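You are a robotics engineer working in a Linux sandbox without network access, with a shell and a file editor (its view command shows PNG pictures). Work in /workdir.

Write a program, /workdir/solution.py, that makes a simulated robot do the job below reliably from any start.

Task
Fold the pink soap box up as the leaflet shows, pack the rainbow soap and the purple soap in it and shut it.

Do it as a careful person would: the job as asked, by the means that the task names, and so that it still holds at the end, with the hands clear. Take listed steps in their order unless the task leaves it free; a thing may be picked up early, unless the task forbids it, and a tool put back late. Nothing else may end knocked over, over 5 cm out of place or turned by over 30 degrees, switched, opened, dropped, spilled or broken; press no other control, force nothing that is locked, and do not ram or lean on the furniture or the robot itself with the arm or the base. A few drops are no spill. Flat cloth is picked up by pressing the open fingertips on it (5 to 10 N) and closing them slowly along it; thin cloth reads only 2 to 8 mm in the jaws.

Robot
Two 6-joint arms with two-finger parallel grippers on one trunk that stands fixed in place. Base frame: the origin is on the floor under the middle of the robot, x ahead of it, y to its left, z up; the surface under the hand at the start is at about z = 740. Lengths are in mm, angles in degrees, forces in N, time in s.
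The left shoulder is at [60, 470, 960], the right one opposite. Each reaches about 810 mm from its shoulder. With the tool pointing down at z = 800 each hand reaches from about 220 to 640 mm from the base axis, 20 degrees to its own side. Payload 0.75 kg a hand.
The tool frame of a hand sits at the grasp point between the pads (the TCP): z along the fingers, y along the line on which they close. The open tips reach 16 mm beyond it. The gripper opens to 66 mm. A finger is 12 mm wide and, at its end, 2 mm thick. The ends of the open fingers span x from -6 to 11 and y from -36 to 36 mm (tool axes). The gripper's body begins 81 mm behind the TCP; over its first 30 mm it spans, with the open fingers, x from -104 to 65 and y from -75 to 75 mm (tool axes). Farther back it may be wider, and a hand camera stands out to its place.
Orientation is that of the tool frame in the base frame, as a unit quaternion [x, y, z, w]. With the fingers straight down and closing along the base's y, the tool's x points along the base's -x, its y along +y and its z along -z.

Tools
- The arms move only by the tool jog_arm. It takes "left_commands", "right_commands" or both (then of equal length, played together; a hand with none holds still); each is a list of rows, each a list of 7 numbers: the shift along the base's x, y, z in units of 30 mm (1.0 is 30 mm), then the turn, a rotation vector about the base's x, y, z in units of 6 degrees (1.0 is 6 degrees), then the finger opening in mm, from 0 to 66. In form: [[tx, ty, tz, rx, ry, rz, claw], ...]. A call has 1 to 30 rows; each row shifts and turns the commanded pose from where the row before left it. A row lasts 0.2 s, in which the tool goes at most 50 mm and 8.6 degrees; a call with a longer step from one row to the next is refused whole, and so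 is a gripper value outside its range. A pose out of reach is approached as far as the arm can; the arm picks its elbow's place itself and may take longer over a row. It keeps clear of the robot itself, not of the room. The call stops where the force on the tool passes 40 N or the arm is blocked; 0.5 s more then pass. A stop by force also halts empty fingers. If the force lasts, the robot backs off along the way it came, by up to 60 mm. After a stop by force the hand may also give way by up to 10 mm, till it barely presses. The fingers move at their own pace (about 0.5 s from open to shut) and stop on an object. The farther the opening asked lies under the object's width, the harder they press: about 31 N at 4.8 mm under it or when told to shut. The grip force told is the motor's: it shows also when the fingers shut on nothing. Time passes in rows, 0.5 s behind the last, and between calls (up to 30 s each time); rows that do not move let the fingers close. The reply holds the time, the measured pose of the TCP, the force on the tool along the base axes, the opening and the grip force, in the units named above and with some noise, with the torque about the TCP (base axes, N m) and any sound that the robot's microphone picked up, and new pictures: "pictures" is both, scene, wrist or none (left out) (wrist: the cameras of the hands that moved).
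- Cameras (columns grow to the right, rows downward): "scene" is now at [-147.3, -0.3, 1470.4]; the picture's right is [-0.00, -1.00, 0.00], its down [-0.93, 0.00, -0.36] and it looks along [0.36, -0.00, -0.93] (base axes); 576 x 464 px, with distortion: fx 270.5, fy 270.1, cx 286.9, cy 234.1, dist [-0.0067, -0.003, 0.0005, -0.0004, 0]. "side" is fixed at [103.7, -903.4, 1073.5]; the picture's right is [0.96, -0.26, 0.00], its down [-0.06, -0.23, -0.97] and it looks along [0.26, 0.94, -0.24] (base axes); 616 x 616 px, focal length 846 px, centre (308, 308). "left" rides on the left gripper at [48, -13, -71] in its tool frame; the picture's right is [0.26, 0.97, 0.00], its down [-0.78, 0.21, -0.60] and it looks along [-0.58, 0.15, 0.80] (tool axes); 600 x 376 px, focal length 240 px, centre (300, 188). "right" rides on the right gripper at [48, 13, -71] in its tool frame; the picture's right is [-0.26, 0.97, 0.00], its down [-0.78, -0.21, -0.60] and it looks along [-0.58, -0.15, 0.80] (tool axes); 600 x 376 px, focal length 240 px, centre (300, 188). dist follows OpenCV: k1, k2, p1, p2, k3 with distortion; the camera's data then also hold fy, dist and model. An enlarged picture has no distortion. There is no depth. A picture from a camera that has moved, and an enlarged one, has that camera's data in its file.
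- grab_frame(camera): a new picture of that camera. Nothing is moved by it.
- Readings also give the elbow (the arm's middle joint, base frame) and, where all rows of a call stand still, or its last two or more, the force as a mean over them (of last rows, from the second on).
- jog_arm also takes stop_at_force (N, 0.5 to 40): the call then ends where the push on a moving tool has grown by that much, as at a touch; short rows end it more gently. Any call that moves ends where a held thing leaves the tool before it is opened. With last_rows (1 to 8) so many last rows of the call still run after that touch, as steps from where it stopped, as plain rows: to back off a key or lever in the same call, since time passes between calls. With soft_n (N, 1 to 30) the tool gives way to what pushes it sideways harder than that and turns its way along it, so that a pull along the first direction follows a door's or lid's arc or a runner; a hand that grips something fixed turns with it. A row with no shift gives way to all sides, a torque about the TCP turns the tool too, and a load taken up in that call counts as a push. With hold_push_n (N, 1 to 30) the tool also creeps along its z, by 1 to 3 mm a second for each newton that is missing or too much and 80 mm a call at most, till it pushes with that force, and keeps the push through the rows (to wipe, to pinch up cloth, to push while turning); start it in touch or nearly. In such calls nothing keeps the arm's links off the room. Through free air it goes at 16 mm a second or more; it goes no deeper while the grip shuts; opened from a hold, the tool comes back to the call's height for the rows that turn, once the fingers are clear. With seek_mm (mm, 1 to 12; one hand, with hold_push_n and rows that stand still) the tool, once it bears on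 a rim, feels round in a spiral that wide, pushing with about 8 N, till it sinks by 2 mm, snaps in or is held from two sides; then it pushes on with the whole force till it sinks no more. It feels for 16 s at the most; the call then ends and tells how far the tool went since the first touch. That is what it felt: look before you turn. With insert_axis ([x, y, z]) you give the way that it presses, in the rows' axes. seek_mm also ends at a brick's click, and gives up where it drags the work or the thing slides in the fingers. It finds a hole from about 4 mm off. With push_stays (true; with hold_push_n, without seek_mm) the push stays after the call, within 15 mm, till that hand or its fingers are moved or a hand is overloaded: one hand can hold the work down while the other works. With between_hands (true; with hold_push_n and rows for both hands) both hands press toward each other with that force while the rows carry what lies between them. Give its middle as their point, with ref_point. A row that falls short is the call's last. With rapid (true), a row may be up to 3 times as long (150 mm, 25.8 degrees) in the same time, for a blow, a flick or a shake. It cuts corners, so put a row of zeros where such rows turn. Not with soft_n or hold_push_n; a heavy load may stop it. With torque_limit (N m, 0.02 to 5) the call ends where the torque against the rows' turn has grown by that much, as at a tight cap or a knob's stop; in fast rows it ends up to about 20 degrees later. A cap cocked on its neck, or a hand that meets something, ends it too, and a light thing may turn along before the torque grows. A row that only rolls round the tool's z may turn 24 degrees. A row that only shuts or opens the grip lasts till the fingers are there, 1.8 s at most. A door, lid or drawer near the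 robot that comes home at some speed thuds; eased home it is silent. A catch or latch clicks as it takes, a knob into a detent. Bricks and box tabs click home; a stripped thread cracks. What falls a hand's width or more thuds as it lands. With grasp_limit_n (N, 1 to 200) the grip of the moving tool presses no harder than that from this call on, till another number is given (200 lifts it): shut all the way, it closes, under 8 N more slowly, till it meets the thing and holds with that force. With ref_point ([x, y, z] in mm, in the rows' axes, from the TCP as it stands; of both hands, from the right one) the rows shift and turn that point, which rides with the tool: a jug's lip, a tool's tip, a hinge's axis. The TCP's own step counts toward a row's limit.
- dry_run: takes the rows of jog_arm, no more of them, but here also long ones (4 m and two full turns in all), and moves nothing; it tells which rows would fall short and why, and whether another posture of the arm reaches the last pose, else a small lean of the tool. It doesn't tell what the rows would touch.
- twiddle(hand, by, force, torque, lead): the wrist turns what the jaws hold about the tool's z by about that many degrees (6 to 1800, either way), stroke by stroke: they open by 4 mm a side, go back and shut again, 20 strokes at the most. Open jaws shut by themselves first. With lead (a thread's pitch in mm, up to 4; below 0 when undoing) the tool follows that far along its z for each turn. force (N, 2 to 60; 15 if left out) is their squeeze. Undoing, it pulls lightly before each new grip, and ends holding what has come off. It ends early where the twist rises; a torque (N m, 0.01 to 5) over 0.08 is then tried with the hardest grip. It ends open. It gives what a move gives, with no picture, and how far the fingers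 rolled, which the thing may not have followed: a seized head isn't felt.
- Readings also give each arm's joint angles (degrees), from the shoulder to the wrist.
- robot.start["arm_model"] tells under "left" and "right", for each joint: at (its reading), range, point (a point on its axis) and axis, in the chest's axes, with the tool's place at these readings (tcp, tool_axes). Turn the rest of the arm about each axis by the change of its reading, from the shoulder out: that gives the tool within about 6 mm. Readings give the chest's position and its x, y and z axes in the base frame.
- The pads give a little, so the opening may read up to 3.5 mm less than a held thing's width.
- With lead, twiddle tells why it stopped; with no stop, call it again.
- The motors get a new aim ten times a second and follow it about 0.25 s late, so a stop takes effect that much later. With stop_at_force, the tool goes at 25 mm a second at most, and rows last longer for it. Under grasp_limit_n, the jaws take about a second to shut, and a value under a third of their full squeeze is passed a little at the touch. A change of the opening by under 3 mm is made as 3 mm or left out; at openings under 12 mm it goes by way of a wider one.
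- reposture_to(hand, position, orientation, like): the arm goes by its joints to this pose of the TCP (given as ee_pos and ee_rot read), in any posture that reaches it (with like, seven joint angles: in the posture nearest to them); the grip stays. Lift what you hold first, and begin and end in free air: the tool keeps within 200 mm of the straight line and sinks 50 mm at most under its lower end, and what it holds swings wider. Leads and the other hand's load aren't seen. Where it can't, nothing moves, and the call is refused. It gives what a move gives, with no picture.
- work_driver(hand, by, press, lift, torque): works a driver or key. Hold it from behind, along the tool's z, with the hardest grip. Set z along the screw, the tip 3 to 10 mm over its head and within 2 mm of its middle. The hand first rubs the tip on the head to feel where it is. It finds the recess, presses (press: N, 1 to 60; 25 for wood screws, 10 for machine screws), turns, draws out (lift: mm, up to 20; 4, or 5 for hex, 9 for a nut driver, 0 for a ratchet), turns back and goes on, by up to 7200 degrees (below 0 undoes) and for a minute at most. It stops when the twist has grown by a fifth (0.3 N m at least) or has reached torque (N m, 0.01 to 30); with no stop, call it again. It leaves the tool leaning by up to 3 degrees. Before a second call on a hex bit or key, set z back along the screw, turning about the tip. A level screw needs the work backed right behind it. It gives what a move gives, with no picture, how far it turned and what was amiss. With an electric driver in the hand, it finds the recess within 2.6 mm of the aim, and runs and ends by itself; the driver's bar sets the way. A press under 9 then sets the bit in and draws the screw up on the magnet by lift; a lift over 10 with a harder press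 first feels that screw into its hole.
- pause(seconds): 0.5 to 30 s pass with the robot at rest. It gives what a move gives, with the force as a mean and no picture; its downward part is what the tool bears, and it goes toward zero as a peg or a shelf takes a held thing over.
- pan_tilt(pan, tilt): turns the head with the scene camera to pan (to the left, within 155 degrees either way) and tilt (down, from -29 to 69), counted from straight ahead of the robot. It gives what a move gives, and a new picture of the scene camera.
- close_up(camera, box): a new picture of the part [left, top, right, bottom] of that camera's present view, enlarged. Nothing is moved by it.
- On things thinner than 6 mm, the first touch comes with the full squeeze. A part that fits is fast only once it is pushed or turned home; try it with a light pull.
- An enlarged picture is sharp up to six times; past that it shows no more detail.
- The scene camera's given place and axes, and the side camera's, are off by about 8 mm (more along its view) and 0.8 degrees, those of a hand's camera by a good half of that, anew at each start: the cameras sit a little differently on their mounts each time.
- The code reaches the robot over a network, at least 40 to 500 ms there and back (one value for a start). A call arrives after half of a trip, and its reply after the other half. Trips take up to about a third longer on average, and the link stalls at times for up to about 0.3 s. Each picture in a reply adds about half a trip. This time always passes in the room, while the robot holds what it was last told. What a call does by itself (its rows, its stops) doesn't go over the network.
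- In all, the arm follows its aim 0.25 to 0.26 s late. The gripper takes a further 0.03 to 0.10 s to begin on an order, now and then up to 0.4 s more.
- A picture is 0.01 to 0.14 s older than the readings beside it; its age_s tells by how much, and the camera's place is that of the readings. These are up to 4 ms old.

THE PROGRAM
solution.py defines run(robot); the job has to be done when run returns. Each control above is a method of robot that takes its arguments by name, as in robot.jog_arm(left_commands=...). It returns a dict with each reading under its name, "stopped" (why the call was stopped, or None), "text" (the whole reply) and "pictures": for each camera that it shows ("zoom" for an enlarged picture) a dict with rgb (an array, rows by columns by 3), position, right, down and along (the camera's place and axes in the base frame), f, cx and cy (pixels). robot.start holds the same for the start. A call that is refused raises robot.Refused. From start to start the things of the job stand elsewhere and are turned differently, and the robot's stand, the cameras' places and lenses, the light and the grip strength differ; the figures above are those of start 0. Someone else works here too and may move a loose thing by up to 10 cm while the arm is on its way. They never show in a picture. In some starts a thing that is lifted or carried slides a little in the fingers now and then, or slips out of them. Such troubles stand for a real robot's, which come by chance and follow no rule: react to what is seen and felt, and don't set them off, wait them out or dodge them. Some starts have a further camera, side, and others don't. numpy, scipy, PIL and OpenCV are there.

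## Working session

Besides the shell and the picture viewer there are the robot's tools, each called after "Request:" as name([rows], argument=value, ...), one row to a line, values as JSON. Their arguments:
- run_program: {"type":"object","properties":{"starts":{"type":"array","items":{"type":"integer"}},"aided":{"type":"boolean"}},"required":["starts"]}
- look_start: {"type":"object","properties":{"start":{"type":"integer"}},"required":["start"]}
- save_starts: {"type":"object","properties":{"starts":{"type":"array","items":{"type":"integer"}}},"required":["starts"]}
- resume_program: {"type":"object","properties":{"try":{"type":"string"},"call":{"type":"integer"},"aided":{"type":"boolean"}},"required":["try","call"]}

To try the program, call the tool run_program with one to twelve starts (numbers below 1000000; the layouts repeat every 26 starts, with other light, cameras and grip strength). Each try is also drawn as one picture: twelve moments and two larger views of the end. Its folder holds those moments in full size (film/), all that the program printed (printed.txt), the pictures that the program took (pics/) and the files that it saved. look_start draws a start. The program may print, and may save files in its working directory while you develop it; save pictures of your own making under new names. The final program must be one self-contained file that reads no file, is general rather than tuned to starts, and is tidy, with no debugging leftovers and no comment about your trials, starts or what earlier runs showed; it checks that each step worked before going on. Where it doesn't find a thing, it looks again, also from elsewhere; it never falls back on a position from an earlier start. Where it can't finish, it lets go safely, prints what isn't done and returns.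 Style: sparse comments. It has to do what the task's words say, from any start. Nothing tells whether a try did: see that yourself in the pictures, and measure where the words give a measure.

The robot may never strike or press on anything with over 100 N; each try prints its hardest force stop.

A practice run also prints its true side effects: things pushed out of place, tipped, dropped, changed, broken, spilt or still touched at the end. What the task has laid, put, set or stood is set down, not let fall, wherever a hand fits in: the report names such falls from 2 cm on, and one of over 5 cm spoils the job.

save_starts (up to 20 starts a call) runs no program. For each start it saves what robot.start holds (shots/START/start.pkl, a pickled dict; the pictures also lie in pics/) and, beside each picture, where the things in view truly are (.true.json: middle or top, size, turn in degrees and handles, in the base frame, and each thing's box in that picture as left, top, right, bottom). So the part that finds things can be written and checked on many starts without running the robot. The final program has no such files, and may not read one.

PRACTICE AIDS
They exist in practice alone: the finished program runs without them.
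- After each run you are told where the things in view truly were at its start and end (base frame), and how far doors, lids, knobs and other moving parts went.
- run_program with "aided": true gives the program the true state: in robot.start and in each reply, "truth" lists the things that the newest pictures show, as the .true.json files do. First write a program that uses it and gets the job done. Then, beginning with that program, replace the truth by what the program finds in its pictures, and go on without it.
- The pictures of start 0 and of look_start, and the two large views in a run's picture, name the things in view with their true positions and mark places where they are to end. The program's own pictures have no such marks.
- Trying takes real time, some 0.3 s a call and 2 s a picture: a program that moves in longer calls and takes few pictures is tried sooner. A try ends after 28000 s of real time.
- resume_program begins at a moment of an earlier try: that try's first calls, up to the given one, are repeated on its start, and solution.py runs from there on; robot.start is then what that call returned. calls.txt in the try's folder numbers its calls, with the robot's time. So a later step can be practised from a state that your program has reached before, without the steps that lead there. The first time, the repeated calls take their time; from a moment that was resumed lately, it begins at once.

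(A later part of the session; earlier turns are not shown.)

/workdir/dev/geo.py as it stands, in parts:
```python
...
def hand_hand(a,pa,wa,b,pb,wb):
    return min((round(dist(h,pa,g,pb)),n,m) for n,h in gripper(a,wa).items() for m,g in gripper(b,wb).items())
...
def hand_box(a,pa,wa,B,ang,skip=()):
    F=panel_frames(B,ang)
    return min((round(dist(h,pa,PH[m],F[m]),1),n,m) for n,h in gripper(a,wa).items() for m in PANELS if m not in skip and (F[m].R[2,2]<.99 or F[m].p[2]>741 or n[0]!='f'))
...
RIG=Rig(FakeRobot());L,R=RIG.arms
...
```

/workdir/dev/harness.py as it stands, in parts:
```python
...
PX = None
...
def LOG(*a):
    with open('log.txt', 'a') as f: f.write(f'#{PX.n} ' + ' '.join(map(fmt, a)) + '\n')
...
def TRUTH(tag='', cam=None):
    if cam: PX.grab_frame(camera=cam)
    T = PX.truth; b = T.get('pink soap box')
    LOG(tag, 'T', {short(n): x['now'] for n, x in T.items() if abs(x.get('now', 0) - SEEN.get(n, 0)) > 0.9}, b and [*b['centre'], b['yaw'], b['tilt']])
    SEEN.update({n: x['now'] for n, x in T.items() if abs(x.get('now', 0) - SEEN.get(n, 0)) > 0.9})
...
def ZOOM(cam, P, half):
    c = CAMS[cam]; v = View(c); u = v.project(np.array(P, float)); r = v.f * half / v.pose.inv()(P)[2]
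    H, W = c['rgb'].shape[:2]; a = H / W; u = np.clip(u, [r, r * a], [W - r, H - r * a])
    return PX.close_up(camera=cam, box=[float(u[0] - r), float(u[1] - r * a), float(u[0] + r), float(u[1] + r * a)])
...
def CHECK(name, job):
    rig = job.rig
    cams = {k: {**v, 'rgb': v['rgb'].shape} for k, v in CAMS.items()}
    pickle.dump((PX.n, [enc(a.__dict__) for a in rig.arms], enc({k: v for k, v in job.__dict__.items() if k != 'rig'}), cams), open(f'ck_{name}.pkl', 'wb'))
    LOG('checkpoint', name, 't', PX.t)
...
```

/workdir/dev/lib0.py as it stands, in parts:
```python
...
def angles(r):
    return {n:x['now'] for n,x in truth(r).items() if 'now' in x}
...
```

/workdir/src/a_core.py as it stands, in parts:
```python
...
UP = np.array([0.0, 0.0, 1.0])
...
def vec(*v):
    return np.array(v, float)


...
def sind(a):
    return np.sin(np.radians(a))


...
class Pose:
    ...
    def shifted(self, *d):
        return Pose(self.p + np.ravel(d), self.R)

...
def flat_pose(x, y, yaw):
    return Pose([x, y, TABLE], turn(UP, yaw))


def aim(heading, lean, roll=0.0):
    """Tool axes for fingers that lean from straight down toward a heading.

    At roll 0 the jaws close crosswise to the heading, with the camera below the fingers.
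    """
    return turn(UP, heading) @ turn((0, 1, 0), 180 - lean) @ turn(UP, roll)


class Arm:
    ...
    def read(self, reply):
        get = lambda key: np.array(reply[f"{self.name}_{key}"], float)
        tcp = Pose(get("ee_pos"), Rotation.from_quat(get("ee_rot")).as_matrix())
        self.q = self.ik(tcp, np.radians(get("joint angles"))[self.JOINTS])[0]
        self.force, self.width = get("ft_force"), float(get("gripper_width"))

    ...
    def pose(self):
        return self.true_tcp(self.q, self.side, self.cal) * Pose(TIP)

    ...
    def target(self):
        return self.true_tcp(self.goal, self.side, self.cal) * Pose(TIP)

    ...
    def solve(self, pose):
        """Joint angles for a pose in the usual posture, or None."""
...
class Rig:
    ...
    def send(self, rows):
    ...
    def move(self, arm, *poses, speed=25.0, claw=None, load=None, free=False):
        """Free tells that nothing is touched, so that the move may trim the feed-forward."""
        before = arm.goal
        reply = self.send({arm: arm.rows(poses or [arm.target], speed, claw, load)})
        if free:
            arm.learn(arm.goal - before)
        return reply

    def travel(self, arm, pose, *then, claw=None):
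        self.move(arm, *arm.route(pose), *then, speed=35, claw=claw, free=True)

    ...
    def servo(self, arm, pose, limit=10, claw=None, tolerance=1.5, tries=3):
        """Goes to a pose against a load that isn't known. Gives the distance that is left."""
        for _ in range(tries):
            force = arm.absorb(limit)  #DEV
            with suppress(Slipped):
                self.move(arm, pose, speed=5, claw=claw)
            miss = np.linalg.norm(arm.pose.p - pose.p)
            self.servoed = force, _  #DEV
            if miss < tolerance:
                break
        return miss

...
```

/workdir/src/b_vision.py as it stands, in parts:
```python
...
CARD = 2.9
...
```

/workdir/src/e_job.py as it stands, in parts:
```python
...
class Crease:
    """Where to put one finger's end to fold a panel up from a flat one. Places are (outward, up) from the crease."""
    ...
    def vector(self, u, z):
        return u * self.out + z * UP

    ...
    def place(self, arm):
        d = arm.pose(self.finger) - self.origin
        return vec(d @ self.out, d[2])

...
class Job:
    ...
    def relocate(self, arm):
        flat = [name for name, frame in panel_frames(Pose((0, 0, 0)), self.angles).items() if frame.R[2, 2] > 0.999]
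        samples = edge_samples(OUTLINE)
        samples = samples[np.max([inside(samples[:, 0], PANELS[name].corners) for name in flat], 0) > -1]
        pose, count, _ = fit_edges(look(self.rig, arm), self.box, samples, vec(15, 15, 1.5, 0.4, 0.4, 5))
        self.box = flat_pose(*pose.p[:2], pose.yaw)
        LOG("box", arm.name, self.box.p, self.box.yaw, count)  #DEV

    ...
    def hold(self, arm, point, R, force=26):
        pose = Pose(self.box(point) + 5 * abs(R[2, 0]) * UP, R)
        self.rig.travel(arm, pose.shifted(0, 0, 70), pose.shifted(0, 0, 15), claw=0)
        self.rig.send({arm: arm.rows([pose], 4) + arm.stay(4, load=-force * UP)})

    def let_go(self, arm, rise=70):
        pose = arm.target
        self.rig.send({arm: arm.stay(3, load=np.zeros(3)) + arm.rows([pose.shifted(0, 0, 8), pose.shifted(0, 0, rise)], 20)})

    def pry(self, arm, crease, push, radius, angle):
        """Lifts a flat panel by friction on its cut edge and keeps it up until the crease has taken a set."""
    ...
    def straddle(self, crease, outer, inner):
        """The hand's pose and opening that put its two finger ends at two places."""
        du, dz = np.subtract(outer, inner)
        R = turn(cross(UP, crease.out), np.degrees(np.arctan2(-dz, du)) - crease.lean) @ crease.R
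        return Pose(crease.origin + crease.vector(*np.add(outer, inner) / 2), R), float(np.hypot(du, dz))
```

```bash
cd /workdir && cat src/e_job.py dev/harness.py dev/build.py dev/last.sh dev/x10.py
```

```text
def heading_of(direction):
    return np.degrees(np.arctan2(direction[1], direction[0]))


def inside(points, polygon):
    contour = np.asarray(polygon, np.float32)[:, :2].copy()
    return np.array([cv2.pointPolygonTest(contour, (float(x), float(y)), True) for x, y in np.asarray(points)[:, :2]])


class Crease:
    """Where to put one finger's end to fold a panel up from a flat one. Places are (outward, up) from the crease."""

    def __init__(self, box, name, along, lean, roll, opening, length=None):
        panel = PANELS[name]
        self.out, self.lean, self.opening = box.R @ panel.out, lean, opening
        self.origin = box((panel.crease + along * np.abs(panel.axis)) * (1, 1, 0))
        self.length = length or panel.length
        self.R = aim(heading_of(-self.out), lean, roll)
        self.finger = vec(0, np.sign(self.R[:, 1] @ self.out) * opening / 2, 0)

    def vector(self, u, z):
        return u * self.out + z * UP

    def pose(self, u, z, lean=None):
        R = self.R if lean is None else turn(cross(UP, self.out), lean - self.lean) @ self.R
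        return placed(self.origin + self.vector(u, z), R, self.finger)

    def place(self, arm):
        d = arm.pose(self.finger) - self.origin
        return vec(d @ self.out, d[2])

    def touching(self, angle, z):
        """How far out the finger's end is, at height z, when the finger bears on the panel's outside."""
        half, s, c = CARD / 2, sind(angle), cosd(angle)
        on_edge = self.length * c + half * s - (half + self.length * s - half * c - z) * np.tan(np.radians(self.lean + 4.5))
        return max(on_edge, ((z - half) * c + half) / s)


class Job:
    def __init__(self, rig):
        self.rig, self.left, self.right = rig, rig.left, rig.right
        self.angles = {}

    def relocate(self, arm):
        flat = [name for name, frame in panel_frames(Pose((0, 0, 0)), self.angles).items() if frame.R[2, 2] > 0.999]
        samples = edge_samples(OUTLINE)
        samples = samples[np.max([inside(samples[:, 0], PANELS[name].corners) for name in flat], 0) > -1]
        pose, count, _ = fit_edges(look(self.rig, arm), self.box, samples, vec(15, 15, 1.5, 0.4, 0.4, 5))
        self.box = flat_pose(*pose.p[:2], pose.yaw)
        LOG("box", arm.name, self.box.p, self.box.yaw, count)  #DEV

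    def drag(self, poses):
        """Both hands press on the flat blank, far apart, and slide it through the poses."""
        rig, middle = self.rig, poses[len(poses) // 2]
        spots = np.array([(x, y, CARD) for x in range(-110, 111, 5) for y in range(-115, 200, 5)])
        spots = spots[inside(spots, OUTLINE) > 12]
        offset = middle(spots) - middle((0, 30, 0))
        paths = []
        for arm in rig.arms:
            spot = spots[np.argmax(np.minimum(arm.sign * offset[:, 1], 115) - 2 * np.abs(offset[:, 0]))]
            R = aim(-90 * arm.sign, 22)
            paths.append([Pose(pose(spot) + (0, 0, 2), R) for pose in [self.box, *poses]])
        lifted = lambda index, z: [[path[index].shifted(0, 0, z)] for path in paths]
        rig.move_both(*lifted(0, 25), speed=35, claw=0, free=True)
        rig.move_both(*lifted(0, 0), speed=6)
        rig.move_both(*lifted(0, 0), load=-8 * UP)
        rig.move_both(*[path[1:] for path in paths], speed=10)
        rig.move_both(*lifted(-1, 60), speed=15, load=np.zeros(3))
        self.box = poses[-1]

    def other(self, arm):
        return self.right if arm is self.left else self.left

    def hold(self, arm, point, R, force=26):
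        pose = Pose(self.box(point) + 5 * abs(R[2, 0]) * UP, R)
        self.rig.travel(arm, pose.shifted(0, 0, 70), pose.shifted(0, 0, 15), claw=0)
        self.rig.send({arm: arm.rows([pose], 4) + arm.stay(4, load=-force * UP)})

    def let_go(self, arm, rise=70):
        pose = arm.target
        self.rig.send({arm: arm.stay(3, load=np.zeros(3)) + arm.rows([pose.shifted(0, 0, 8), pose.shifted(0, 0, rise)], 20)})

    def pry(self, arm, crease, push, radius, angle):
        """Lifts a flat panel by friction on its cut edge and keeps it up until the crease has taken a set."""
        rig, holder, length, low = self.rig, self.other(arm), crease.length, 2 * sind(crease.lean)
        down, height = holder.load, radius * sind(angle)
        rig.move(arm, crease.pose(length + 5, 9), speed=12, claw=crease.opening, free=True)
        rig.move(arm, crease.pose(length + 3.5, low), speed=3, load=-4 * UP)
        rows = arm.rows([crease.pose(length, low)], 1.5, load=crease.vector(-4, -4))
        rows += arm.stay(4, load=crease.vector(-push, -3))
        rig.send({arm: rows, holder: holder.stay(len(rows), load=down + crease.vector(0.5 * push, 0))})
        LOG("in", crease.place(arm), arm.force)  #DEV
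        for z in np.arange(0.25, 1.8, 0.15) * height:
            a = np.degrees(np.arcsin(min(z, crease.place(arm)[1] + 5, height) / radius))
            force = crease.vector(-push * cosd(a) - 3 * sind(a), 3 * cosd(a) - push * sind(a))
            rig.move(arm, crease.pose(length - radius * (1 - cosd(a)), low + z), load=force)
            LOG("  up", z, crease.place(arm), arm.force)  #DEV
            if crease.place(arm)[1] > 0.92 * height:
                break
        TRUTH("pry", arm.name)  #DEV
        rig.robot.pause(seconds=2)
        TRUTH("held", arm.name)  #DEV
        rows = arm.rows([crease.pose(length + 2, 0.6 * height)], 3, load=np.zeros(3))
        rig.send({arm: rows + arm.rows([crease.pose(length + 9, 8)], 6), holder: holder.stay(3, load=down)})

    def overfold(self, arm, crease, angle, force, seconds):
        """Gets under a panel that stands a little open, and folds it far over for a while."""
        rig, length, radius = self.rig, crease.length, 0.67 * crease.length
        rig.move(arm, crease.pose(length + 6, 8), crease.pose(length + 4, 0), speed=6, load=-2 * UP)
        rows = []
        for a in np.r_[12:90:7, 90:angle:8, angle]:
            z = np.clip(length * sind(a) - 5 - 0.1 * a, 0, radius) if a < 90 else CARD / 2 * (1 - cosd(a)) + radius * sind(a)
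            load = crease.vector(-force * sind(max(a, 90)), force * cosd(max(a, 90)))
            rows += arm.rows([crease.pose(crease.touching(a, z), z)], 6, load=load)
        rig.send({arm: rows})
        LOG("over", crease.place(arm), (crease.touching(a, z), z), arm.force); TRUTH("over", arm.name)  #DEV
        rig.robot.pause(seconds=seconds)
        TRUTH("held", arm.name)  #DEV
        rig.move(arm, crease.pose(-0.3 * length, length), crease.pose(0, length + 25), speed=10, load=np.zeros(3))

    def on_panel(self, name, grip, **angles):
        """The hand's pose for a grip that is given in the flat blank, with some creases at other angles."""
        return panel_frames(self.box, {**self.angles, **{k.replace("_", " "): v for k, v in angles.items()}})[name] * grip

    def fold_ear(self, arm, hand, end, top=146, seconds=7):
        """Takes the ear by its faces and turns it about its crease, which also keeps the side upright."""
        rig, name, side = self.rig, f"{hand} {end} ear", f"{hand} side"
        up, out = PANELS[side].out, PANELS[name].out
        grip = Pose(PANELS[name].crease + 33 * out + 2.5 * up, turn(cross(out, up), 15) @ np.c_[-out, cross(up, out), -up])
        at = lambda angle, rise=0: self.on_panel(name, grip.shifted(rise * up), **{name: angle, side: 83})
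        rig.travel(arm, at(0, 45), at(0, 25), claw=26)
        rig.send({arm: arm.rows([at(0)], 6) + arm.stay(4, claw=0)})
        LOG("grip", arm.width, arm.force); TRUTH("gripped", arm.name)  #DEV
        rig.move(arm, *[at(angle) for angle in np.linspace(0, top, 12)[1:]], speed=9)
        LOG("turned", arm.width, arm.force); TRUTH("turned", arm.name)  #DEV
        rig.robot.pause(seconds=seconds)
        rows = arm.rows([at(angle) for angle in np.linspace(top, 90, 5)[1:]], 9) + arm.stay(2, claw=20)
        rig.send({arm: rows + arm.rows([at(90, 45)], 12)})
        self.angles[name] = 86

    def wall_grip(self, name, along, depth=14):
        panel = PANELS[name]
        point = panel.crease + along * np.abs(panel.axis) + (panel.length - depth) * panel.out
        return [Pose(point, np.c_[k * panel.axis, k * UP, -panel.out]) for k in (1, -1)]

    def carry(self, arm, name, goal):
        """Slides the box to a pose by one of its walls."""
        rig, start = self.rig, self.box
        boxes = [start.step(start.to(goal) * k) for k in np.linspace(0, 1, 7)]
        paths = [[panel_frames(box, self.angles)[name] * grip for box in boxes] for grip in self.wall_grip(name, 0)]
        roll = lambda path: max(9 if q is None else abs(q[5]) for q in map(arm.solve, path))
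        path = min(paths, key=roll)
        rig.travel(arm, path[0].shifted(0, 0, 50), path[0] * Pose((0, 0, -24)), claw=26)
        rig.send({arm: arm.rows([path[0]], 6) + arm.stay(4, claw=0)})
        rig.move(arm, *path[1:], speed=10)
        rig.send({arm: arm.stay(2, claw=26) + arm.rows([path[-1] * Pose((0, 0, -60))], 15)})
        self.box = goal

    def straddle(self, crease, outer, inner):
        """The hand's pose and opening that put its two finger ends at two places."""
        du, dz = np.subtract(outer, inner)
        R = turn(cross(UP, crease.out), np.degrees(np.arctan2(-dz, du)) - crease.lean) @ crease.R
        return Pose(crease.origin + crease.vector(*np.add(outer, inner) / 2), R), float(np.hypot(du, dz))


import pickle, base64, traceback
np.set_printoptions(precision=1, suppress=True, linewidth=200)
_LOG = []
class Proxy:
    def __init__(s, robot, n):
        s._r, s.n, s.start, s.Refused, s.truth, s.t = robot, n, robot.start, robot.Refused, {}, 0
        s.note(robot.start)
    def note(s, r):
        t = r.get('truth'); t = t['things'] if isinstance(t, dict) else t
        s.t = r.get('t', s.t)
        if t and r.get('pictures'): s.truth = {x['name'].replace('pink soap box ', ''): x for x in t}
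    def __getattr__(s, name):
        def call(**k):
            s.n += 1
            r = getattr(s._r, name)(**k); s.note(r); s.last = r
            if name == 'jog_arm' and any(w in r['text'] for w in ('short', 'itself', 'reach', 'clear')): LOG('TEXT', r['text'][:330])
            return r
        return call
PX = None
def fmt(a):
    if isinstance(a, (float, np.floating)): return f'{a:.1f}'
    if isinstance(a, (list, tuple)): return '[' + ' '.join(map(fmt, a)) + ']'
    if isinstance(a, dict): return '{' + ' '.join(f'{k}:{fmt(v)}' for k, v in a.items()) + '}'
    return str(a)
def LOG(*a):
    with open('log.txt', 'a') as f: f.write(f'#{PX.n} ' + ' '.join(map(fmt, a)) + '\n')
def short(n): return ''.join(w[0] for w in n.split()).upper() if n not in ('lid',) else 'LID'
def TRUTH(tag='', cam=None):
    if cam: PX.grab_frame(camera=cam)
    T = PX.truth; b = T.get('pink soap box')
    LOG(tag, 'T', {short(n): x['now'] for n, x in T.items() if abs(x.get('now', 0) - SEEN.get(n, 0)) > 0.9}, b and [*b['centre'], b['yaw'], b['tilt']])
    SEEN.update({n: x['now'] for n, x in T.items() if abs(x.get('now', 0) - SEEN.get(n, 0)) > 0.9})
SEEN = {}
def ZOOM(cam, P, half):
    c = CAMS[cam]; v = View(c); u = v.project(np.array(P, float)); r = v.f * half / v.pose.inv()(P)[2]
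    H, W = c['rgb'].shape[:2]; a = H / W; u = np.clip(u, [r, r * a], [W - r, H - r * a])
    return PX.close_up(camera=cam, box=[float(u[0] - r), float(u[1] - r * a), float(u[0] + r), float(u[1] + r * a)])
CAMS = {}
def enc(o):
    if isinstance(o, Pose): return ('Pose', o.p, o.R)
    if isinstance(o, Arm): return ('Arm', o.name)
    if isinstance(o, dict): return {k: enc(v) for k, v in o.items()}
    if isinstance(o, list): return [enc(v) for v in o]
    return o
def dec(o, rig=None):
    if isinstance(o, tuple) and o and isinstance(o[0], str) and o[0] == 'Pose': return Pose(o[1], o[2])
    if isinstance(o, tuple) and o and isinstance(o[0], str) and o[0] == 'Arm': return getattr(rig, o[1])
    if isinstance(o, dict): return {k: dec(v, rig) for k, v in o.items()}
    if isinstance(o, list): return [dec(v, rig) for v in o]
    return o
def CHECK(name, job):
    rig = job.rig
    cams = {k: {**v, 'rgb': v['rgb'].shape} for k, v in CAMS.items()}
    pickle.dump((PX.n, [enc(a.__dict__) for a in rig.arms], enc({k: v for k, v in job.__dict__.items() if k != 'rig'}), cams), open(f'ck_{name}.pkl', 'wb'))
    LOG('checkpoint', name, 't', PX.t)
def run(robot):
    global PX
    if RESUME:
        n, arms, state, cams = pickle.loads(base64.b64decode(RESUME))
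        PX = Proxy(robot, n); rig = Rig.__new__(Rig); rig.robot = PX
        rig.left, rig.right = rig.arms = [Arm.__new__(Arm), Arm.__new__(Arm)]
        for a, d in zip(rig.arms, arms): a.strain = np.zeros(6); a.__dict__.update(dec(d))
        CAMS.update({k: {**v, 'rgb': np.zeros(v['rgb'], np.uint8)} for k, v in cams.items()})
        job = Job(rig); job.__dict__.update(dec(state, rig))
    else:
        PX = Proxy(robot, 0); job = Job(Rig(PX)); CAMS.update({k: v for k, v in robot.start['pictures'].items() if k in ('side', 'scene')})
    try:
        experiment(job)
    except Exception:
        LOG(traceback.format_exc()[-900:]); print('EXC')
def ang(n, cam='left'):
    if cam: PX.grab_frame(camera=cam)
    return PX.truth.get(n, {}).get('now', -99)
def TIPZOOM(arm, finger, half=45):
    mount = Pose([48, -13 * arm.sign, -71], np.array([[.26 * arm.sign, .97, 0], [-.78, .21 * arm.sign, -.6], [-.58, .15 * arm.sign, .8]]).T)
    l = mount.inv()(TIP + finger); u = vec(300, 188) + 240 * l[:2] / l[2]
    return PX.close_up(camera=arm.name, box=[float(u[0] - half), float(u[1] - half * .63), float(u[0] + half), float(u[1] + half * .63)])
import sys,glob,base64,pickle,os
src=''.join(open(f).read() for f in sorted(glob.glob('/workdir/src/*.py')))
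if 'class Job' not in src: src+='\n\nclass Job:\n    def __init__(s,rig): s.rig=rig\n'
ck=open(sys.argv[2],'rb').read() if len(sys.argv)>2 else b''
open('/workdir/solution.py','w').write(src+open('/workdir/dev/harness.py').read()+open(sys.argv[1]).read()+f'\nRESUME={base64.b64encode(ck)!r}\n')
compile(open('/workdir/solution.py').read(),'s','exec')
if ck: print('resume call',pickle.loads(ck)[0])
d=$(ls -d /workdir/runs/* | tail -1); echo $d; cat $d/log.txt
def experiment(job):
    rig=job.rig;L,R=rig.arms;TRUTH('','left')
    c=Crease(job.box,'front wall',0,12,90,30,76.3)
    def go(o,i):
        p,w=job.straddle(c,o,i);rig.servo(R,p,12,w,2,3)
        h=vec(0,R.width/2,0)*np.sign(c.finger[1])
        f=lambda p:vec((p-c.origin)@c.out,p[2]-740)
        LOG(o,i,'O',f(R.pose(h)),'I',f(R.pose(-h)),R.width,rig.servoed);TRUTH('','right')
        assert ang('front wall',None)<97
    p,w=job.straddle(c,(60,62),(32,80));rig.move(R,p,claw=w)
    for o,i in(((57,36),(29,56)),((42,36),(14,56)),((28,33),(0,55)),((16,29),(-12,51)),((7,24),(-21,44)),((5,22),(-23,37)),((3,20),(-23,30)),((2,17),(-21,23)),((2,12),(-20,16)),((2,9),(-19,11))):
        go(o,i)
    CHECK('wedged',job)
    for k,(mid,lam) in enumerate(((-7,0),(-6,7),(-5,14),(-4,7),(-3.5,0),(-3.5,10),(-3.5,0))):
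        p,w=job.straddle(c,(mid+5*cosd(lam),9.5-5*sind(lam)),(mid-5*cosd(lam),9.5+5*sind(lam)))
        with suppress(Slipped):rig.send({R:R.rows([p],3,claw=0,load=np.zeros(3))+R.stay(2)})
        r=PX.last;LOG(lam,R.width,r['right_grip_force'],[l for l in r['text'].split('\n') if 'sound' in l or 'click' in l],[k for k in r if 'sound' in k]);TRUTH('pinched','right')
    ZOOM('side',c.origin,90)
    rig.send({R:R.stay(3,claw=30)+R.rows([p.shifted(0,0,60)],15)});TRUTH('rest','right')
    ZOOM('side',c.origin,90)
    CHECK('rolled',job)
```

```bash
cd /workdir && cat dev/geo.py dev/x7.py dev/x9.py dev/x4.py dev/x5.py dev/mont.py; ls runs; ls runs/034_start9 runs/034_start9/pics | head -80; tail -30 runs/034_start9/log.txt
```

```text
import glob,pickle
exec(''.join(open(f).read() for f in sorted(glob.glob('/workdir/src/*.py'))))
from scipy.spatial import ConvexHull
import itertools
np.set_printoptions(precision=1,suppress=True,linewidth=200)
class Hull:
    def __init__(s,V):
        V=np.array(V,float);h=ConvexHull(V);s.E=h.equations;P=[]
        for a,b in {tuple(sorted(e)) for t in h.simplices for e in itertools.combinations(t,2)}:
            P.append(np.linspace(V[a],V[b],int(np.linalg.norm(V[a]-V[b])/4)+2))
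        s.P=np.concatenate(P)
def box(x,y,h):return [(a,b,-c) for a in x for b in y for c in h]
_c={}
def gripper(name,w):
    k=(name,round(w))
    if k not in _c:
        g={};cy=-13 if name=='left' else 13
        for s in(1,-1):
            g[f'f{s}']=Hull(box((-5,5),(s*w/2,s*(w/2+2)),(0,))+box((-30,28),(s*(w/2+4.5),s*(w/2+27)),(57,))+box((-24,24),(s*(w/2+4.5),s*(w/2+27)),(85,)))
        g['rail']=Hull(box((-22,22),(-77,77),(85,105))+box((-42,28),(-77,77),(107,115)))
        g['cam']=Hull(box((30,62),(cy-13,cy+13),(84,112)))
        g['brk']=Hull(box((-113,),(-25,25),(103,))+box((-126,),(-25,25),(127,))+box((-76,-40),(-25,25),(152,))+box((-40,),(-25,25),(125,)))
        g['wrist']=Hull(box((-48,30),(-28,28),(115,235)))
        _c[k]=g
    return _c[k]
def dist(h1,p1,h2,p2):
    t=p2.inv()*p1
    a=(t(h1.P)@h2.E[:,:3].T+h2.E[:,3]).max(1).min();b=(t.inv()(h2.P)@h1.E[:,:3].T+h1.E[:,3]).max(1).min()
    return min(a,b)
PH={n:Hull([(x,y,z) for x,y in p.corners for z in(0,CARD)]) for n,p in PANELS.items()}
PLAT=Hull([(x,y,z) for x in(0,170) for y in(-300,500) for z in(700,830)])
LEAF=Hull([(540,-200,740),(540,400,740),(540+130,-200,990),(540+130,400,990),(750,-200,740),(750,400,740)])
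I=Pose((0,0,0))
def hand_hand(a,pa,wa,b,pb,wb):
    return min((round(dist(h,pa,g,pb)),n,m) for n,h in gripper(a,wa).items() for m,g in gripper(b,wb).items())
def hand_room(a,pa,wa):
    return min((round(dist(h,pa,g,I)),n,m) for n,h in gripper(a,wa).items() for m,g in(('plat',PLAT),('leaf',LEAF)))
def hand_table(a,pa,wa):
    return min((round(pa(h.P)[:,2].min()-740),n) for n,h in gripper(a,wa).items() if n[0]!='f')
def hand_box(a,pa,wa,B,ang,skip=()):
    F=panel_frames(B,ang)
    return min((round(dist(h,pa,PH[m],F[m]),1),n,m) for n,h in gripper(a,wa).items() for m in PANELS if m not in skip and (F[m].R[2,2]<.99 or F[m].p[2]>741 or n[0]!='f'))
class FakeRobot:
    def __init__(s,n=9):s.start=pickle.load(open(f'/workdir/shots/{n}/start.pkl','rb'))
RIG=Rig(FakeRobot());L,R=RIG.arms
def joints(arm,pose):
    q=arm.ik(rest_pose(arm)*Pose(-TIP),arm.q)[0];a=rest_pose(arm);d=a.to(pose)
    for k in range(1,11):q,m=arm.ik(a.step(d*k/10)*Pose(-TIP),q)
    return np.degrees(q).round(),round(m,1)
def experiment(job):
    rig=job.rig;L,R=rig.arms
    job.drag([flat_pose(356,66,-88),flat_pose(356,66,-97)]);job.relocate(L)
    for arm,s,lean in((L,-1,42),(R,1,35)):
        h=job.other(arm);job.hold(h,(-s*18,0,CARD),aim(-90*h.sign,lean))
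        C=lambda:Crease(job.box,f'{arm.name} side',0,12,90*s,40)
        rig.move(arm,C().pose(50,60),claw=66,free=True,speed=35);job.relocate(arm);TRUTH('held')
        job.pry(arm,C(),17,35);TRUTH('rest',arm.name)
        job.overfold(arm,C(),137,4,7);TRUTH('rest',arm.name)
        assert ang(f'{arm.name} side',None)>60
        CHECK(arm.name+'side',job)
        for t in(-1,1):
            job.fold_ear(arm,s,t);TRUTH('rest',arm.name)
        rig.move(arm,arm.target.shifted(0,40*arm.sign,40));job.let_go(h)
        rig.move(h,h.target.shifted(0,120*h.sign,20))
        CHECK(arm.name+'ears',job)
    PX.grab_frame(camera='side')
def experiment(job):
    rig=job.rig;L,R=rig.arms
    job.angles.update({'left side':78,'left front ear':86,'left back ear':86})
    rig.move(L,L.target.shifted(0,80,30));job.let_go(R);rig.move(R,R.target.shifted(0,-120,20))
    arm,h,s=R,L,1
    job.hold(h,(-28,0,CARD),aim(-90,28,180))
    C=lambda:Crease(job.box,f'{arm.name} side',0,12,90*s,40)
    rig.travel(arm,C().pose(50,60),claw=66);job.relocate(arm);TRUTH('held')
    job.pry(arm,C(),17,35);TRUTH('rest',arm.name)
    job.overfold(arm,C(),137,4,7);TRUTH('rest',arm.name)
    assert ang(f'{arm.name} side',None)>60
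    job.angles['right side']=80
    for end in('front','back'):
        job.fold_ear(R,'right',end);TRUTH('rest','right')
    rig.move(R,R.target.shifted(0,-80,30));job.let_go(L)
    CHECK('ears',job)
    job.carry(L,'left side',flat_pose(340,125,-40));job.relocate(L);TRUTH('carried')
    PX.grab_frame(camera='side')
    CHECK('poseB',job)
def experiment(job):
    rig=job.rig;L,R=rig.arms
    rig.move(R,rest_pose(R),speed=40)
    for p,T in(((300,120,830),aim(-90,20,0)),((300,120,800),aim(-90,20,-60)),((290,120,790),aim(-90,10,-90)),((290,120,790),aim(-90,0,-130))):
        rig.move(L,Pose(p,T),speed=30,free=True);v=rig.grab('left');LOG(v.pose.p,v.pose.R[:,2])
    T=aim(0,0,-90)
    rig.move(L,Pose((300,120,790),aim(-90,10,-90)),Pose((300,120,790),aim(-90,0,0)),speed=30,free=True)
    for x in(260,240,220,200,180):
        d=Pose((x,120,745),aim(-90,0,0)).p-L.pose.p
        r=PX.dry_run(left_commands=[[*map(float,d/30),0,0,0,66]]);LOG(x,r['text'][:300])
def experiment(job):
    rig=job.rig;L,R=rig.arms
    job.drag([flat_pose(335,60,-88),flat_pose(350,70,-90)]);TRUTH('drag','left');job.relocate(L)
    job.drag([flat_pose(350,70,-90+a) for a in range(10,61,10)]);TRUTH('drag','left');job.relocate(L)
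    job.drag([flat_pose(350,70,-30-a) for a in range(10,61,10)]);TRUTH('drag','left');job.relocate(L)
    CHECK('posed',job)
    job.hold(R,(45,0,CARD),aim(90,42),20)
    c=lambda lean,w:Crease(job.box,'left side',0,lean,-90,w)
    rig.move(L,c(10,66).pose(45,60),claw=66,free=True);job.relocate(L);TRUTH('held')
    job.pry(L,c(10,30),11,arc(36.2,55,11));TRUTH('rest','left')
    for a in(100,115,125):
        job.overfold(L,c(20,30),20 if a==100 else 60,a,4);TRUTH('rest','left')
    rig.move(L,L.target.shifted(0,0,50));job.relocate(L);PX.grab_frame(camera='side')
    CHECK('side',job)
import sys,cv2,numpy as np
def mont(files,cols,scale=1.0,labels=None):
    ims=[cv2.imread(f) if isinstance(f,str) else f for f in files]
    ims=[cv2.resize(i,None,fx=scale,fy=scale,interpolation=cv2.INTER_AREA if scale<1 else cv2.INTER_CUBIC) for i in ims]
    h=max(i.shape[0] for i in ims);w=max(i.shape[1] for i in ims)
    rows=(len(ims)+cols-1)//cols
    o=np.zeros((rows*h,cols*w,3),np.uint8)
    for k,i in enumerate(ims):
        r,c=divmod(k,cols); o[r*h:r*h+i.shape[0],c*w:c*w+i.shape[1]]=i
        l=labels[k] if labels else (files[k].split('/')[-1][:-4] if isinstance(files[k],str) else str(k))
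        cv2.putText(o,l,(c*w+3,r*h+14),0,0.45,(0,255,255),1)
    return o
if __name__=='__main__':
    cv2.imwrite(sys.argv[1],mont(sys.argv[4:],int(sys.argv[2]),float(sys.argv[3])))
003_start7
004_start9
005_start9
006_start17
007_start17
007_start3
008_start9
009_start9
010_start9
011_start9
013_start0
013_start21
014_start9
015_start9
016_start9
017_start9
018_start9
019_start9
020_start9
021_start9
022_start9
023_start9
024_start9
025_start9
026_start9
027_start9
028_start9
029_start9
030_start9
031_start9
032_start9
033_start9
034_start9
runs/034_start9:
calls.txt
ck_rolled.pkl
ck_wedged.pkl
film
film.png
log.txt
pics
printed.txt
solution.py

runs/034_start9/pics:
241_left.json
241_left.png
246_right.json
246_right.png
249_right.json
249_right.png
251_right.json
251_right.png
253_right.json
253_right.png
257_right.json
257_right.png
261_right.json
261_right.png
266_right.json
266_right.png
268_right.json
268_right.png
271_right.json
271_right.png
273_right.json
273_right.png
275_right.json
275_right.png
277_right.json
277_right.png
279_right.json
279_right.png
281_right.json
281_right.png
283_right.json
283_right.png
285_right.json
285_right.png
288_right.json
288_right.png
289_zoom.json
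289_zoom.png
291_right.json
291_right.png
292_zoom.json
292_zoom.png
#205  T {WT:52.7 IW:11.9 FW:79.6 LFE:87.0 LS:80.4} [344.0 56.0 741.0 -25.0 0]
#208 [7 24] [-21 44] O [ 5.9 24.3] I [-22.1  44.6] 34.6 [3.7 2]
#209  T {WT:63.2 IW:19.8 FW:86.1 LFE:93.6} [344.0 56.0 741.0 -25.0 0]
#212 [5 22] [-23 37] O [ 4.2 24.3] I [-24.5  39.8] 32.6 [8.7 2]
#213  T {WT:68.1 IW:25.9 FW:88.4 LFE:98.4 RS:82.3 LS:82.3} [344.0 56.0 741.0 -25.0 0]
#216 [3 20] [-23 30] O [ 5.4 17. ] I [-21.3  27. ] 28.5 [15.8 2]
#217  T {WT:96.8 FW:87.1 IW:36.0 LFE:89.4 RS:89.7 LS:89.7} [344.0 56.0 741.0 -25.0 0]
#218 [2 17] [-21 23] O [ 1.3 15.4] I [-22.2  21.6] 24.3 [10.0 0]
#219  T {IW:41.7} [344.0 56.0 741.0 -25.0 0]
#221 [2 12] [-20 16] O [ 2.4 11.8] I [-19.7  15.8] 22.4 [7.7 1]
#222  T {WT:98.4 FW:88.2 IW:57.1} [344.0 56.0 741.0 -25.0 0]
#223 [2 9] [-19 11] O [ 1.9 10.7] I [-20.1  12.8] 22.1 [7.6 0]
#224  T {} [344.0 56.0 741.0 -25.0 0]
#224 checkpoint wedged t 391.8
#225 0 18.9 32.6 [] []
#226 pinched T {WT:96.8 IW:59.5 BW:2.6} [344.0 56.0 744.0 -25.0 3]
#227 7 9.9 32.4 [] []
#228 pinched T {IW:108.1 WT:70.5 FW:89.7 BW:0.0 RS:88.4 LS:88.4} [344.0 56.0 741.0 -25.0 0]
#229 14 11.8 33.3 [] []
#230 pinched T {IW:107.1 WT:68.4} [344.0 56.0 741.0 -25.0 0]
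#231 7 9.6 33.3 [] []
#232 pinched T {WT:70.9} [344.0 55.0 741.0 -25.0 0]
#233 0 8.3 33.3 [] []
#234 pinched T {WT:74.2} [344.0 55.0 741.0 -25.0 0]
#235 10 10.2 33.0 [] []
#236 pinched T {IW:108.2 WT:71.2} [344.0 55.0 741.0 -25.0 0]
#237 0 8.3 33.5 [heard: click, click] []
#238 pinched T {IW:100.0 WT:80.7} [344.0 55.0 742.0 -25.0 0]
#241 rest T {WT:79.7 IW:99.0 RFE:89.4} [344.0 55.0 742.0 -25.0 0]
#242 checkpoint rolled t 408.5
```

View /workdir/dev/m.png

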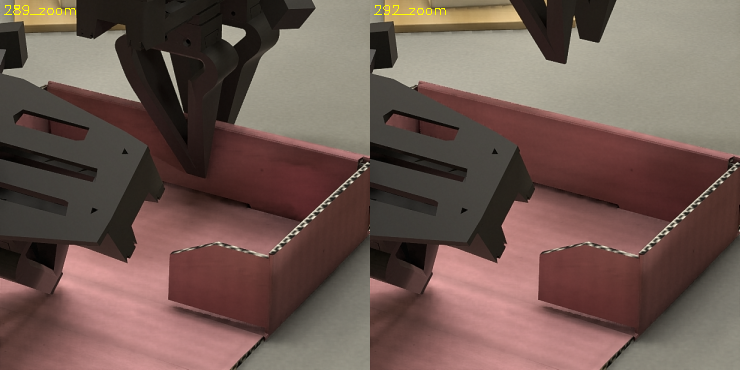

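View /workdir/start0/pics/000_scene.png

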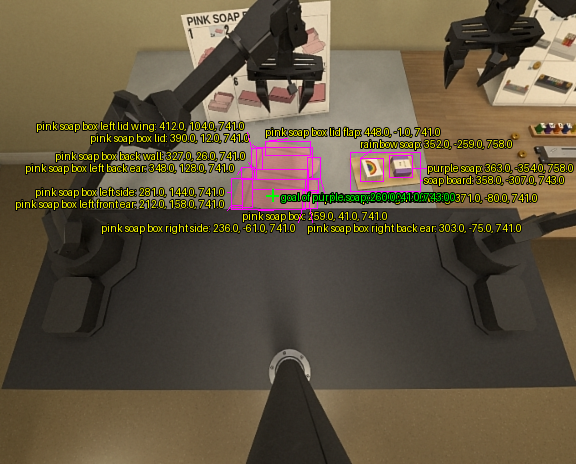

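```bash
cd /workdir && sed -i 's/force = arm.absorb(limit)  #DEV/force = arm.absorb(limit)/' src/a_core.py && cat > dev/g1.py <<'E'
exec(open('/workdir/dev/geo.py').read())
job=Job(RIG);B=flat_pose(344,55,-25)
A={'front wall':90,'wall top':80,'inner wall':99,'left side':88,'right side':88,**{f'{h} {e} ear':88 for h in('left','right') for e in('front','back')}}
for hp,lean,roll in(((0,15),20,180),((30,15),22,180),((30,10),15,180),((30,20),28,180)):
    H=Pose(B((*hp,3))+5*sind(lean)*UP,aim(B.yaw+90,lean,roll));q=R.solve(H)
    print(hp,lean,None if q is None else np.degrees(q).round(),hand_box('right',H,0,B,A))
    for roll in(90,-90):
        c=Crease(B,'lid flap',-20,12,roll,40);o=[]
        for O,I_ in(((28,0),(-11,9)),((-5,90),(-60,100)),((13,14),(-36,3)),((1.5,20),(-36,3)),((-8,19),(-36,3)),((-16,12),(-36,3))):
            p,w=job.straddle(c,O,I_);q=L.solve(p)
            o.append((hand_hand('left',p,w,'right',H,0)[0],hand_box('left',p,w,B,A)[0],None if q is None else round(np.degrees(q[5]))))
        print('  ',roll,o)
E
python3 dev/g1.py
```

```text
(0, 15) 20 [ 61.  53.  67.   2.  40. 175.] (np.float64(11.1), 'f-1', 'inner wall')
   90 [(83, np.float64(68.8), 168), (68, np.float64(68.6), None), (21, np.float64(34.6), -151), (18, np.float64(20.1), -140), (13, np.float64(14.5), -136), (18, np.float64(20.3), -139)]
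   -90 [(83, np.float64(68.8), -12), (68, np.float64(68.6), 2), (21, np.float64(32.4), 28), (18, np.float64(18.4), 40), (13, np.float64(13.2), 43), (18, np.float64(18.3), 40)]
(30, 15) 22 [ 58.  52.  69.   4.  37. 170.] (np.float64(9.6), 'f-1', 'inner wall')
   90 [(85, np.float64(68.8), 168), (70, np.float64(68.6), None), (24, np.float64(34.6), -151), (22, np.float64(20.1), -140), (15, np.float64(14.5), -136), (21, np.float64(20.3), -139)]
   -90 [(85, np.float64(68.8), -12), (70, np.float64(68.6), 2), (23, np.float64(32.4), 28), (21, np.float64(18.4), 40), (15, np.float64(13.2), 43), (21, np.float64(18.3), 40)]
(30, 10) 15 [ 58.  55.  60.   2.  49. 172.] (np.float64(12.3), 'f-1', 'inner wall')
   90 [(82, np.float64(68.8), 168), (61, np.float64(68.6), None), (22, np.float64(34.6), -151), (22, np.float64(20.1), -140), (12, np.float64(14.5), -136), (19, np.float64(20.3), -139)]
   -90 [(82, np.float64(68.8), -12), (61, np.float64(68.6), 2), (20, np.float64(32.4), 28), (13, np.float64(18.4), 40), (12, np.float64(13.2), 43), (13, np.float64(18.3), 40)]
(30, 20) 28 [ 58.  50.  74.   7.  28. 167.] (np.float64(9.0), 'f-1', 'inner wall')
   90 [(84, np.float64(68.8), 168), (70, np.float64(68.6), None), (26, np.float64(34.6), -151), (25, np.float64(20.1), -140), (16, np.float64(14.5), -136), (22, np.float64(20.3), -139)]
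   -90 [(84, np.float64(68.8), -12), (70, np.float64(68.6), 2), (26, np.float64(32.4), 28), (25, np.float64(18.4), 40), (16, np.float64(13.2), 43), (22, np.float64(18.3), 40)]
```

```bash
cd /workdir && cat > dev/x11.py <<'E'
def experiment(job):
    rig=job.rig;L,R=rig.arms;TRUTH('','left')
    job.angles.update({'front wall':90,'wall top':80,'inner wall':99,'left side':88,'right side':88})
    job.let_go(L);rig.move(L,L.target.shifted(40,100,20))
    job.hold(R,(30,20,CARD),aim(job.box.yaw+90,26,180))
    C=lambda:Crease(job.box,'back wall',-20,12,-90,40,156.6)
    rig.travel(L,C().pose(170,70),claw=66);job.relocate(L);TRUTH('held')
    job.pry(L,C(),9,140,35);TRUTH('rest','left')
    ZOOM('side',job.box((0,130,20)),130)
    CHECK('lidup',job)
E
python3 dev/build.py dev/x11.py runs/034_start9/ck_rolled.pkl
```

```text
resume call 242
```

Request:
resume_program(try="034_start9", call=242, aided=true)

```text
start 9: the program ran to its end; ended at 443 s after 22 calls; force stops 0; side effects: soap box is still touched; soap box flap is still touched; picture: runs/035_start9/film.png
truly, at the start (base frame, mm): pink soap box middle [322.0, 53.0, 741.0], turned -87.0 degrees; rainbow soap middle [406.0, -261.0, 758.0], turned -165.0 degrees; pink soap box inside top [323.0, 53.0, 743.0], turned -87.0 degrees; purple soap middle [424.0, -355.0, 758.0], turned -172.0 degrees; soap board middle [415.0, -308.0, 743.0], turned -169.0 degrees; pink soap box right front ear middle [256.0, -54.0, 741.0], turned to 0.0 degrees (shut 90.0, open 0.0); pink soap box front wall middle [252.0, 50.0, 741.0], turned to -0.0 degrees (shut 90.0, open 0.0); pink soap box right side middle [326.0, -52.0, 741.0], turned to 0.0 degrees (shut 90.0, open 0.0); pink soap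 box wall top middle [231.0, 49.0, 741.0], turned to -0.0 degrees (shut 90.0, open 0.0); pink soap box inner wall middle [210.0, 48.0, 741.0], turned to -0.0 degrees (shut 90.0, open 0.0); pink soap box right back ear middle [395.0, -48.0, 741.0], turned to 0.0 degrees (shut 90.0, open 0.0); pink soap box back wall middle [391.0, 56.0, 741.0], turned to -0.0 degrees (shut 90.0, open 0.0); pink soap box left front ear middle [247.0, 154.0, 741.0], turned to 0.0 degrees (shut 90.0, open 0.0); pink soap box left side middle [317.0, 158.0, 741.0], turned to 0.0 degrees (shut 90.0, open 0.0); pink soap box right lid wing middle [462.0, -36.0, 741.0], turned to 0.0 degrees (shut 90.0, open 0.0); pink soap box lid middle [456.0, 59.0, 741.0], turned to -0.0 degrees (shut 90.0, open 0.0)
truly, at the end (base frame, mm): pink soap box middle [343.0, 53.0, 741.0], turned -25.0 degrees; rainbow soap middle [406.0, -261.0, 758.0], turned -165.0 degrees; pink soap box inside top [344.0, 54.0, 743.0], turned -25.0 degrees; purple soap middle [424.0, -355.0, 758.0], turned -172.0 degrees; pink soap box lid flap middle [423.0, 228.0, 758.0], turned to 1.2 degrees (shut 90.0, open 0.0); pink soap box right back ear middle [424.0, 70.0, 760.0], turned to 85.8 degrees (shut 90.0, open 0.0); pink soap box right side middle [422.0, 16.0, 760.0], turned to 88.0 degrees (shut 90.0, open 0.0); pink soap box inner wall middle [324.0, 12.0, 761.0], turned to 99.0 degrees (shut 90.0, open 0.0); pink soap box back wall middle [372.0, 116.0, 741.0], turned to 0.2 degrees (shut 90.0, open 0.0); pink soap box wall top middle [323.0, 8.0, 778.0], turned to 79.7 degrees (shut 90.0, open 0.0); pink soap box front wall middle [321.0, 5.0, 760.0], turned to 89.2 degrees (shut 90.0, open 0.0); pink soap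 box right front ear middle [382.0, -19.0, 760.0], turned to 89.4 degrees (shut 90.0, open 0.0); pink soap box lid middle [399.0, 174.0, 748.0], turned to 8.3 degrees (shut 90.0, open 0.0); pink soap box left back ear middle [303.0, 125.0, 760.0], turned to 85.8 degrees (shut 90.0, open 0.0); pink soap box left lid wing middle [314.0, 216.0, 749.0], turned to 0.0 degrees (shut 90.0, open 0.0); pink soap box left front ear middle [264.0, 36.0, 760.0], turned to 89.4 degrees (shut 90.0, open 0.0)
truly, parts that move: pink soap box right front ear turns from 90 (shut) to 0 (open) degrees: 0 at the start, 0 to 103.1 on the way, 89.4 at the end; pink soap box front wall turns from 90 (shut) to 0 (open) degrees: -0 at the start, -0 to 91.5 on the way, 89.2 at the end; pink soap box right side turns from 90 (shut) to 0 (open) degrees: 0 at the start, 0 to 90 on the way, 88 at the end; pink soap box wall top turns from 90 (shut) to 0 (open) degrees: -0 at the start, -0 to 98.4 on the way, 79.7 at the end; pink soap box inner wall turns from 90 (shut) to 0 (open) degrees: -0 at the start, -0 to 108.2 on the way, 99 at the end; pink soap box right back ear turns from 90 (shut) to 0 (open) degrees: 0 at the start, 0 to 85.9 on the way, 85.8 at the end; pink soap box back wall turns from 90 (shut) to 0 (open) degrees: -0 at the start, -0.1 to 13.7 on the way, 0.2 at the end; pink soap box left front ear turns from 90 (shut) to 0 (open) degrees: 0 at the start, 0 to 102.7 on the way, 89.4 at the end
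```

```bash
cd /workdir && sh dev/last.sh
```

```text
/workdir/runs/035_start9
#243  T {WT:79.7 RBE:85.8 IW:99.0 FW:89.2 LBE:85.8 LFE:89.4 RFE:89.4 RS:88.0} [344.0 55.0 742.0 -25.0 0]
#249 box left [347.8  53.  740. ] -25.5 85
#249 held T {LS:88.0} [344.0 54.0 741.0 -25.0 0]
#252 in [154.7  -1.8] [-2.6 11.6  4. ]
#253   up 20.1 [152.7  21.8] [ 0.7 10.  -2.6]
#254   up 32.1 [149.3  35. ] [ 1.6  8.1 -1.7]
#255   up 44.2 [145.3  48.1] [ 1.3  7.  -0.8]
#256   up 56.2 [140.9  58.6] [ 2.   8.1 -2.2]
#257   up 68.3 [133.6  70.6] [ 0.6  6.2 -1.7]
#258   up 80.3 [123.7  81.5] [ 1.4  2.9 -2.8]
#259 pry T {LF:2.8 BW:13.7 LID:27.4} [343.0 53.0 741.0 -25.0 0]
#261 held T {LID:28.3} [343.0 53.0 741.0 -25.0 0]
#263 rest T {LF:1.2 BW:0.2 LID:8.6} [343.0 53.0 741.0 -25.0 0]
#264 checkpoint lidup t 442.5
```

```bash
cd /workdir && cat > dev/x11.py <<'E'
def pinch(job,arm,c,steps,speed=4):
    rows=[]
    for a,b in zip(steps,steps[1:]):
        a,b=np.array(a,float),np.array(b,float)
        for k in np.linspace(0,1,int(np.abs(a-b)[:4].max()/speed)+2)[1:]:
            s=a+k*(b-a);p,w=job.straddle(c,s[:2],s[2:4])
            rows+=arm.rows([p],10,claw=min(w,66),load=c.vector(*s[4:]))
    with suppress(Slipped):job.rig.send({arm:rows})
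    h=vec(0,arm.width/2,0)*np.sign(c.finger[1]);f=lambda p:vec((p-c.origin)@c.out,p[2]-740)
    LOG(steps[-1],'O',f(arm.pose(h)),'I',f(arm.pose(-h)),arm.force);TRUTH('',arm.name)
def experiment(job):
    rig=job.rig;L,R=rig.arms;TRUTH('','left')
    job.angles.update({'front wall':90,'wall top':80,'inner wall':99,'left side':88,'right side':88})
    job.let_go(L);rig.move(L,L.target.shifted(40,100,20))
    job.hold(R,(30,20,CARD),aim(job.box.yaw+90,26,180))
    C=lambda:Crease(job.box,'back wall',-20,12,-90,40,156.6)
    rig.travel(L,C().pose(170,70),claw=66);job.relocate(L);TRUTH('held')
    job.pry(L,C(),9,125,50);TRUTH('rest','left')
    ZOOM('side',job.box((0,130,20)),130)
    CHECK('lidup',job)
    c=Crease(job.box,'lid flap',-20,12,-90,40)
    S=[(38,8,-1,16,0,0),(38,40,-10,50,0,0),(25,45,-25,56,0,0),(10,25,-38,35,-4,0),(10,18,-38,22,-8,-3),(13,14,-36,3,-8,-14),(6,18,-36,3,-6,-18),(1.5,20,-36,3,-6,-18),(-8,19,-36,3,-5,-20),(-16,12,-36,3,-2,-22),(-19,7,-38,3,0,-24)]
    S[0]=(*c.place(L),*(c.place(L)+(-39,8)),0,0)
    for k in range(len(S)-1):
        pinch(job,L,c,S[k:k+2])
        if k in(4,7,9):ZOOM('side',c.origin,90)
    PX.pause(seconds=7);TRUTH('held','left')
    rig.move(L,L.target.shifted(0,0,15),L.target.shifted(0,0,80),load=np.zeros(3),speed=10,claw=40);TRUTH('rest','left')
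    ZOOM('side',c.origin,90)
    CHECK('flap',job)
E
python3 dev/build.py dev/x11.py runs/034_start9/ck_rolled.pkl
```

```text
resume call 242
```

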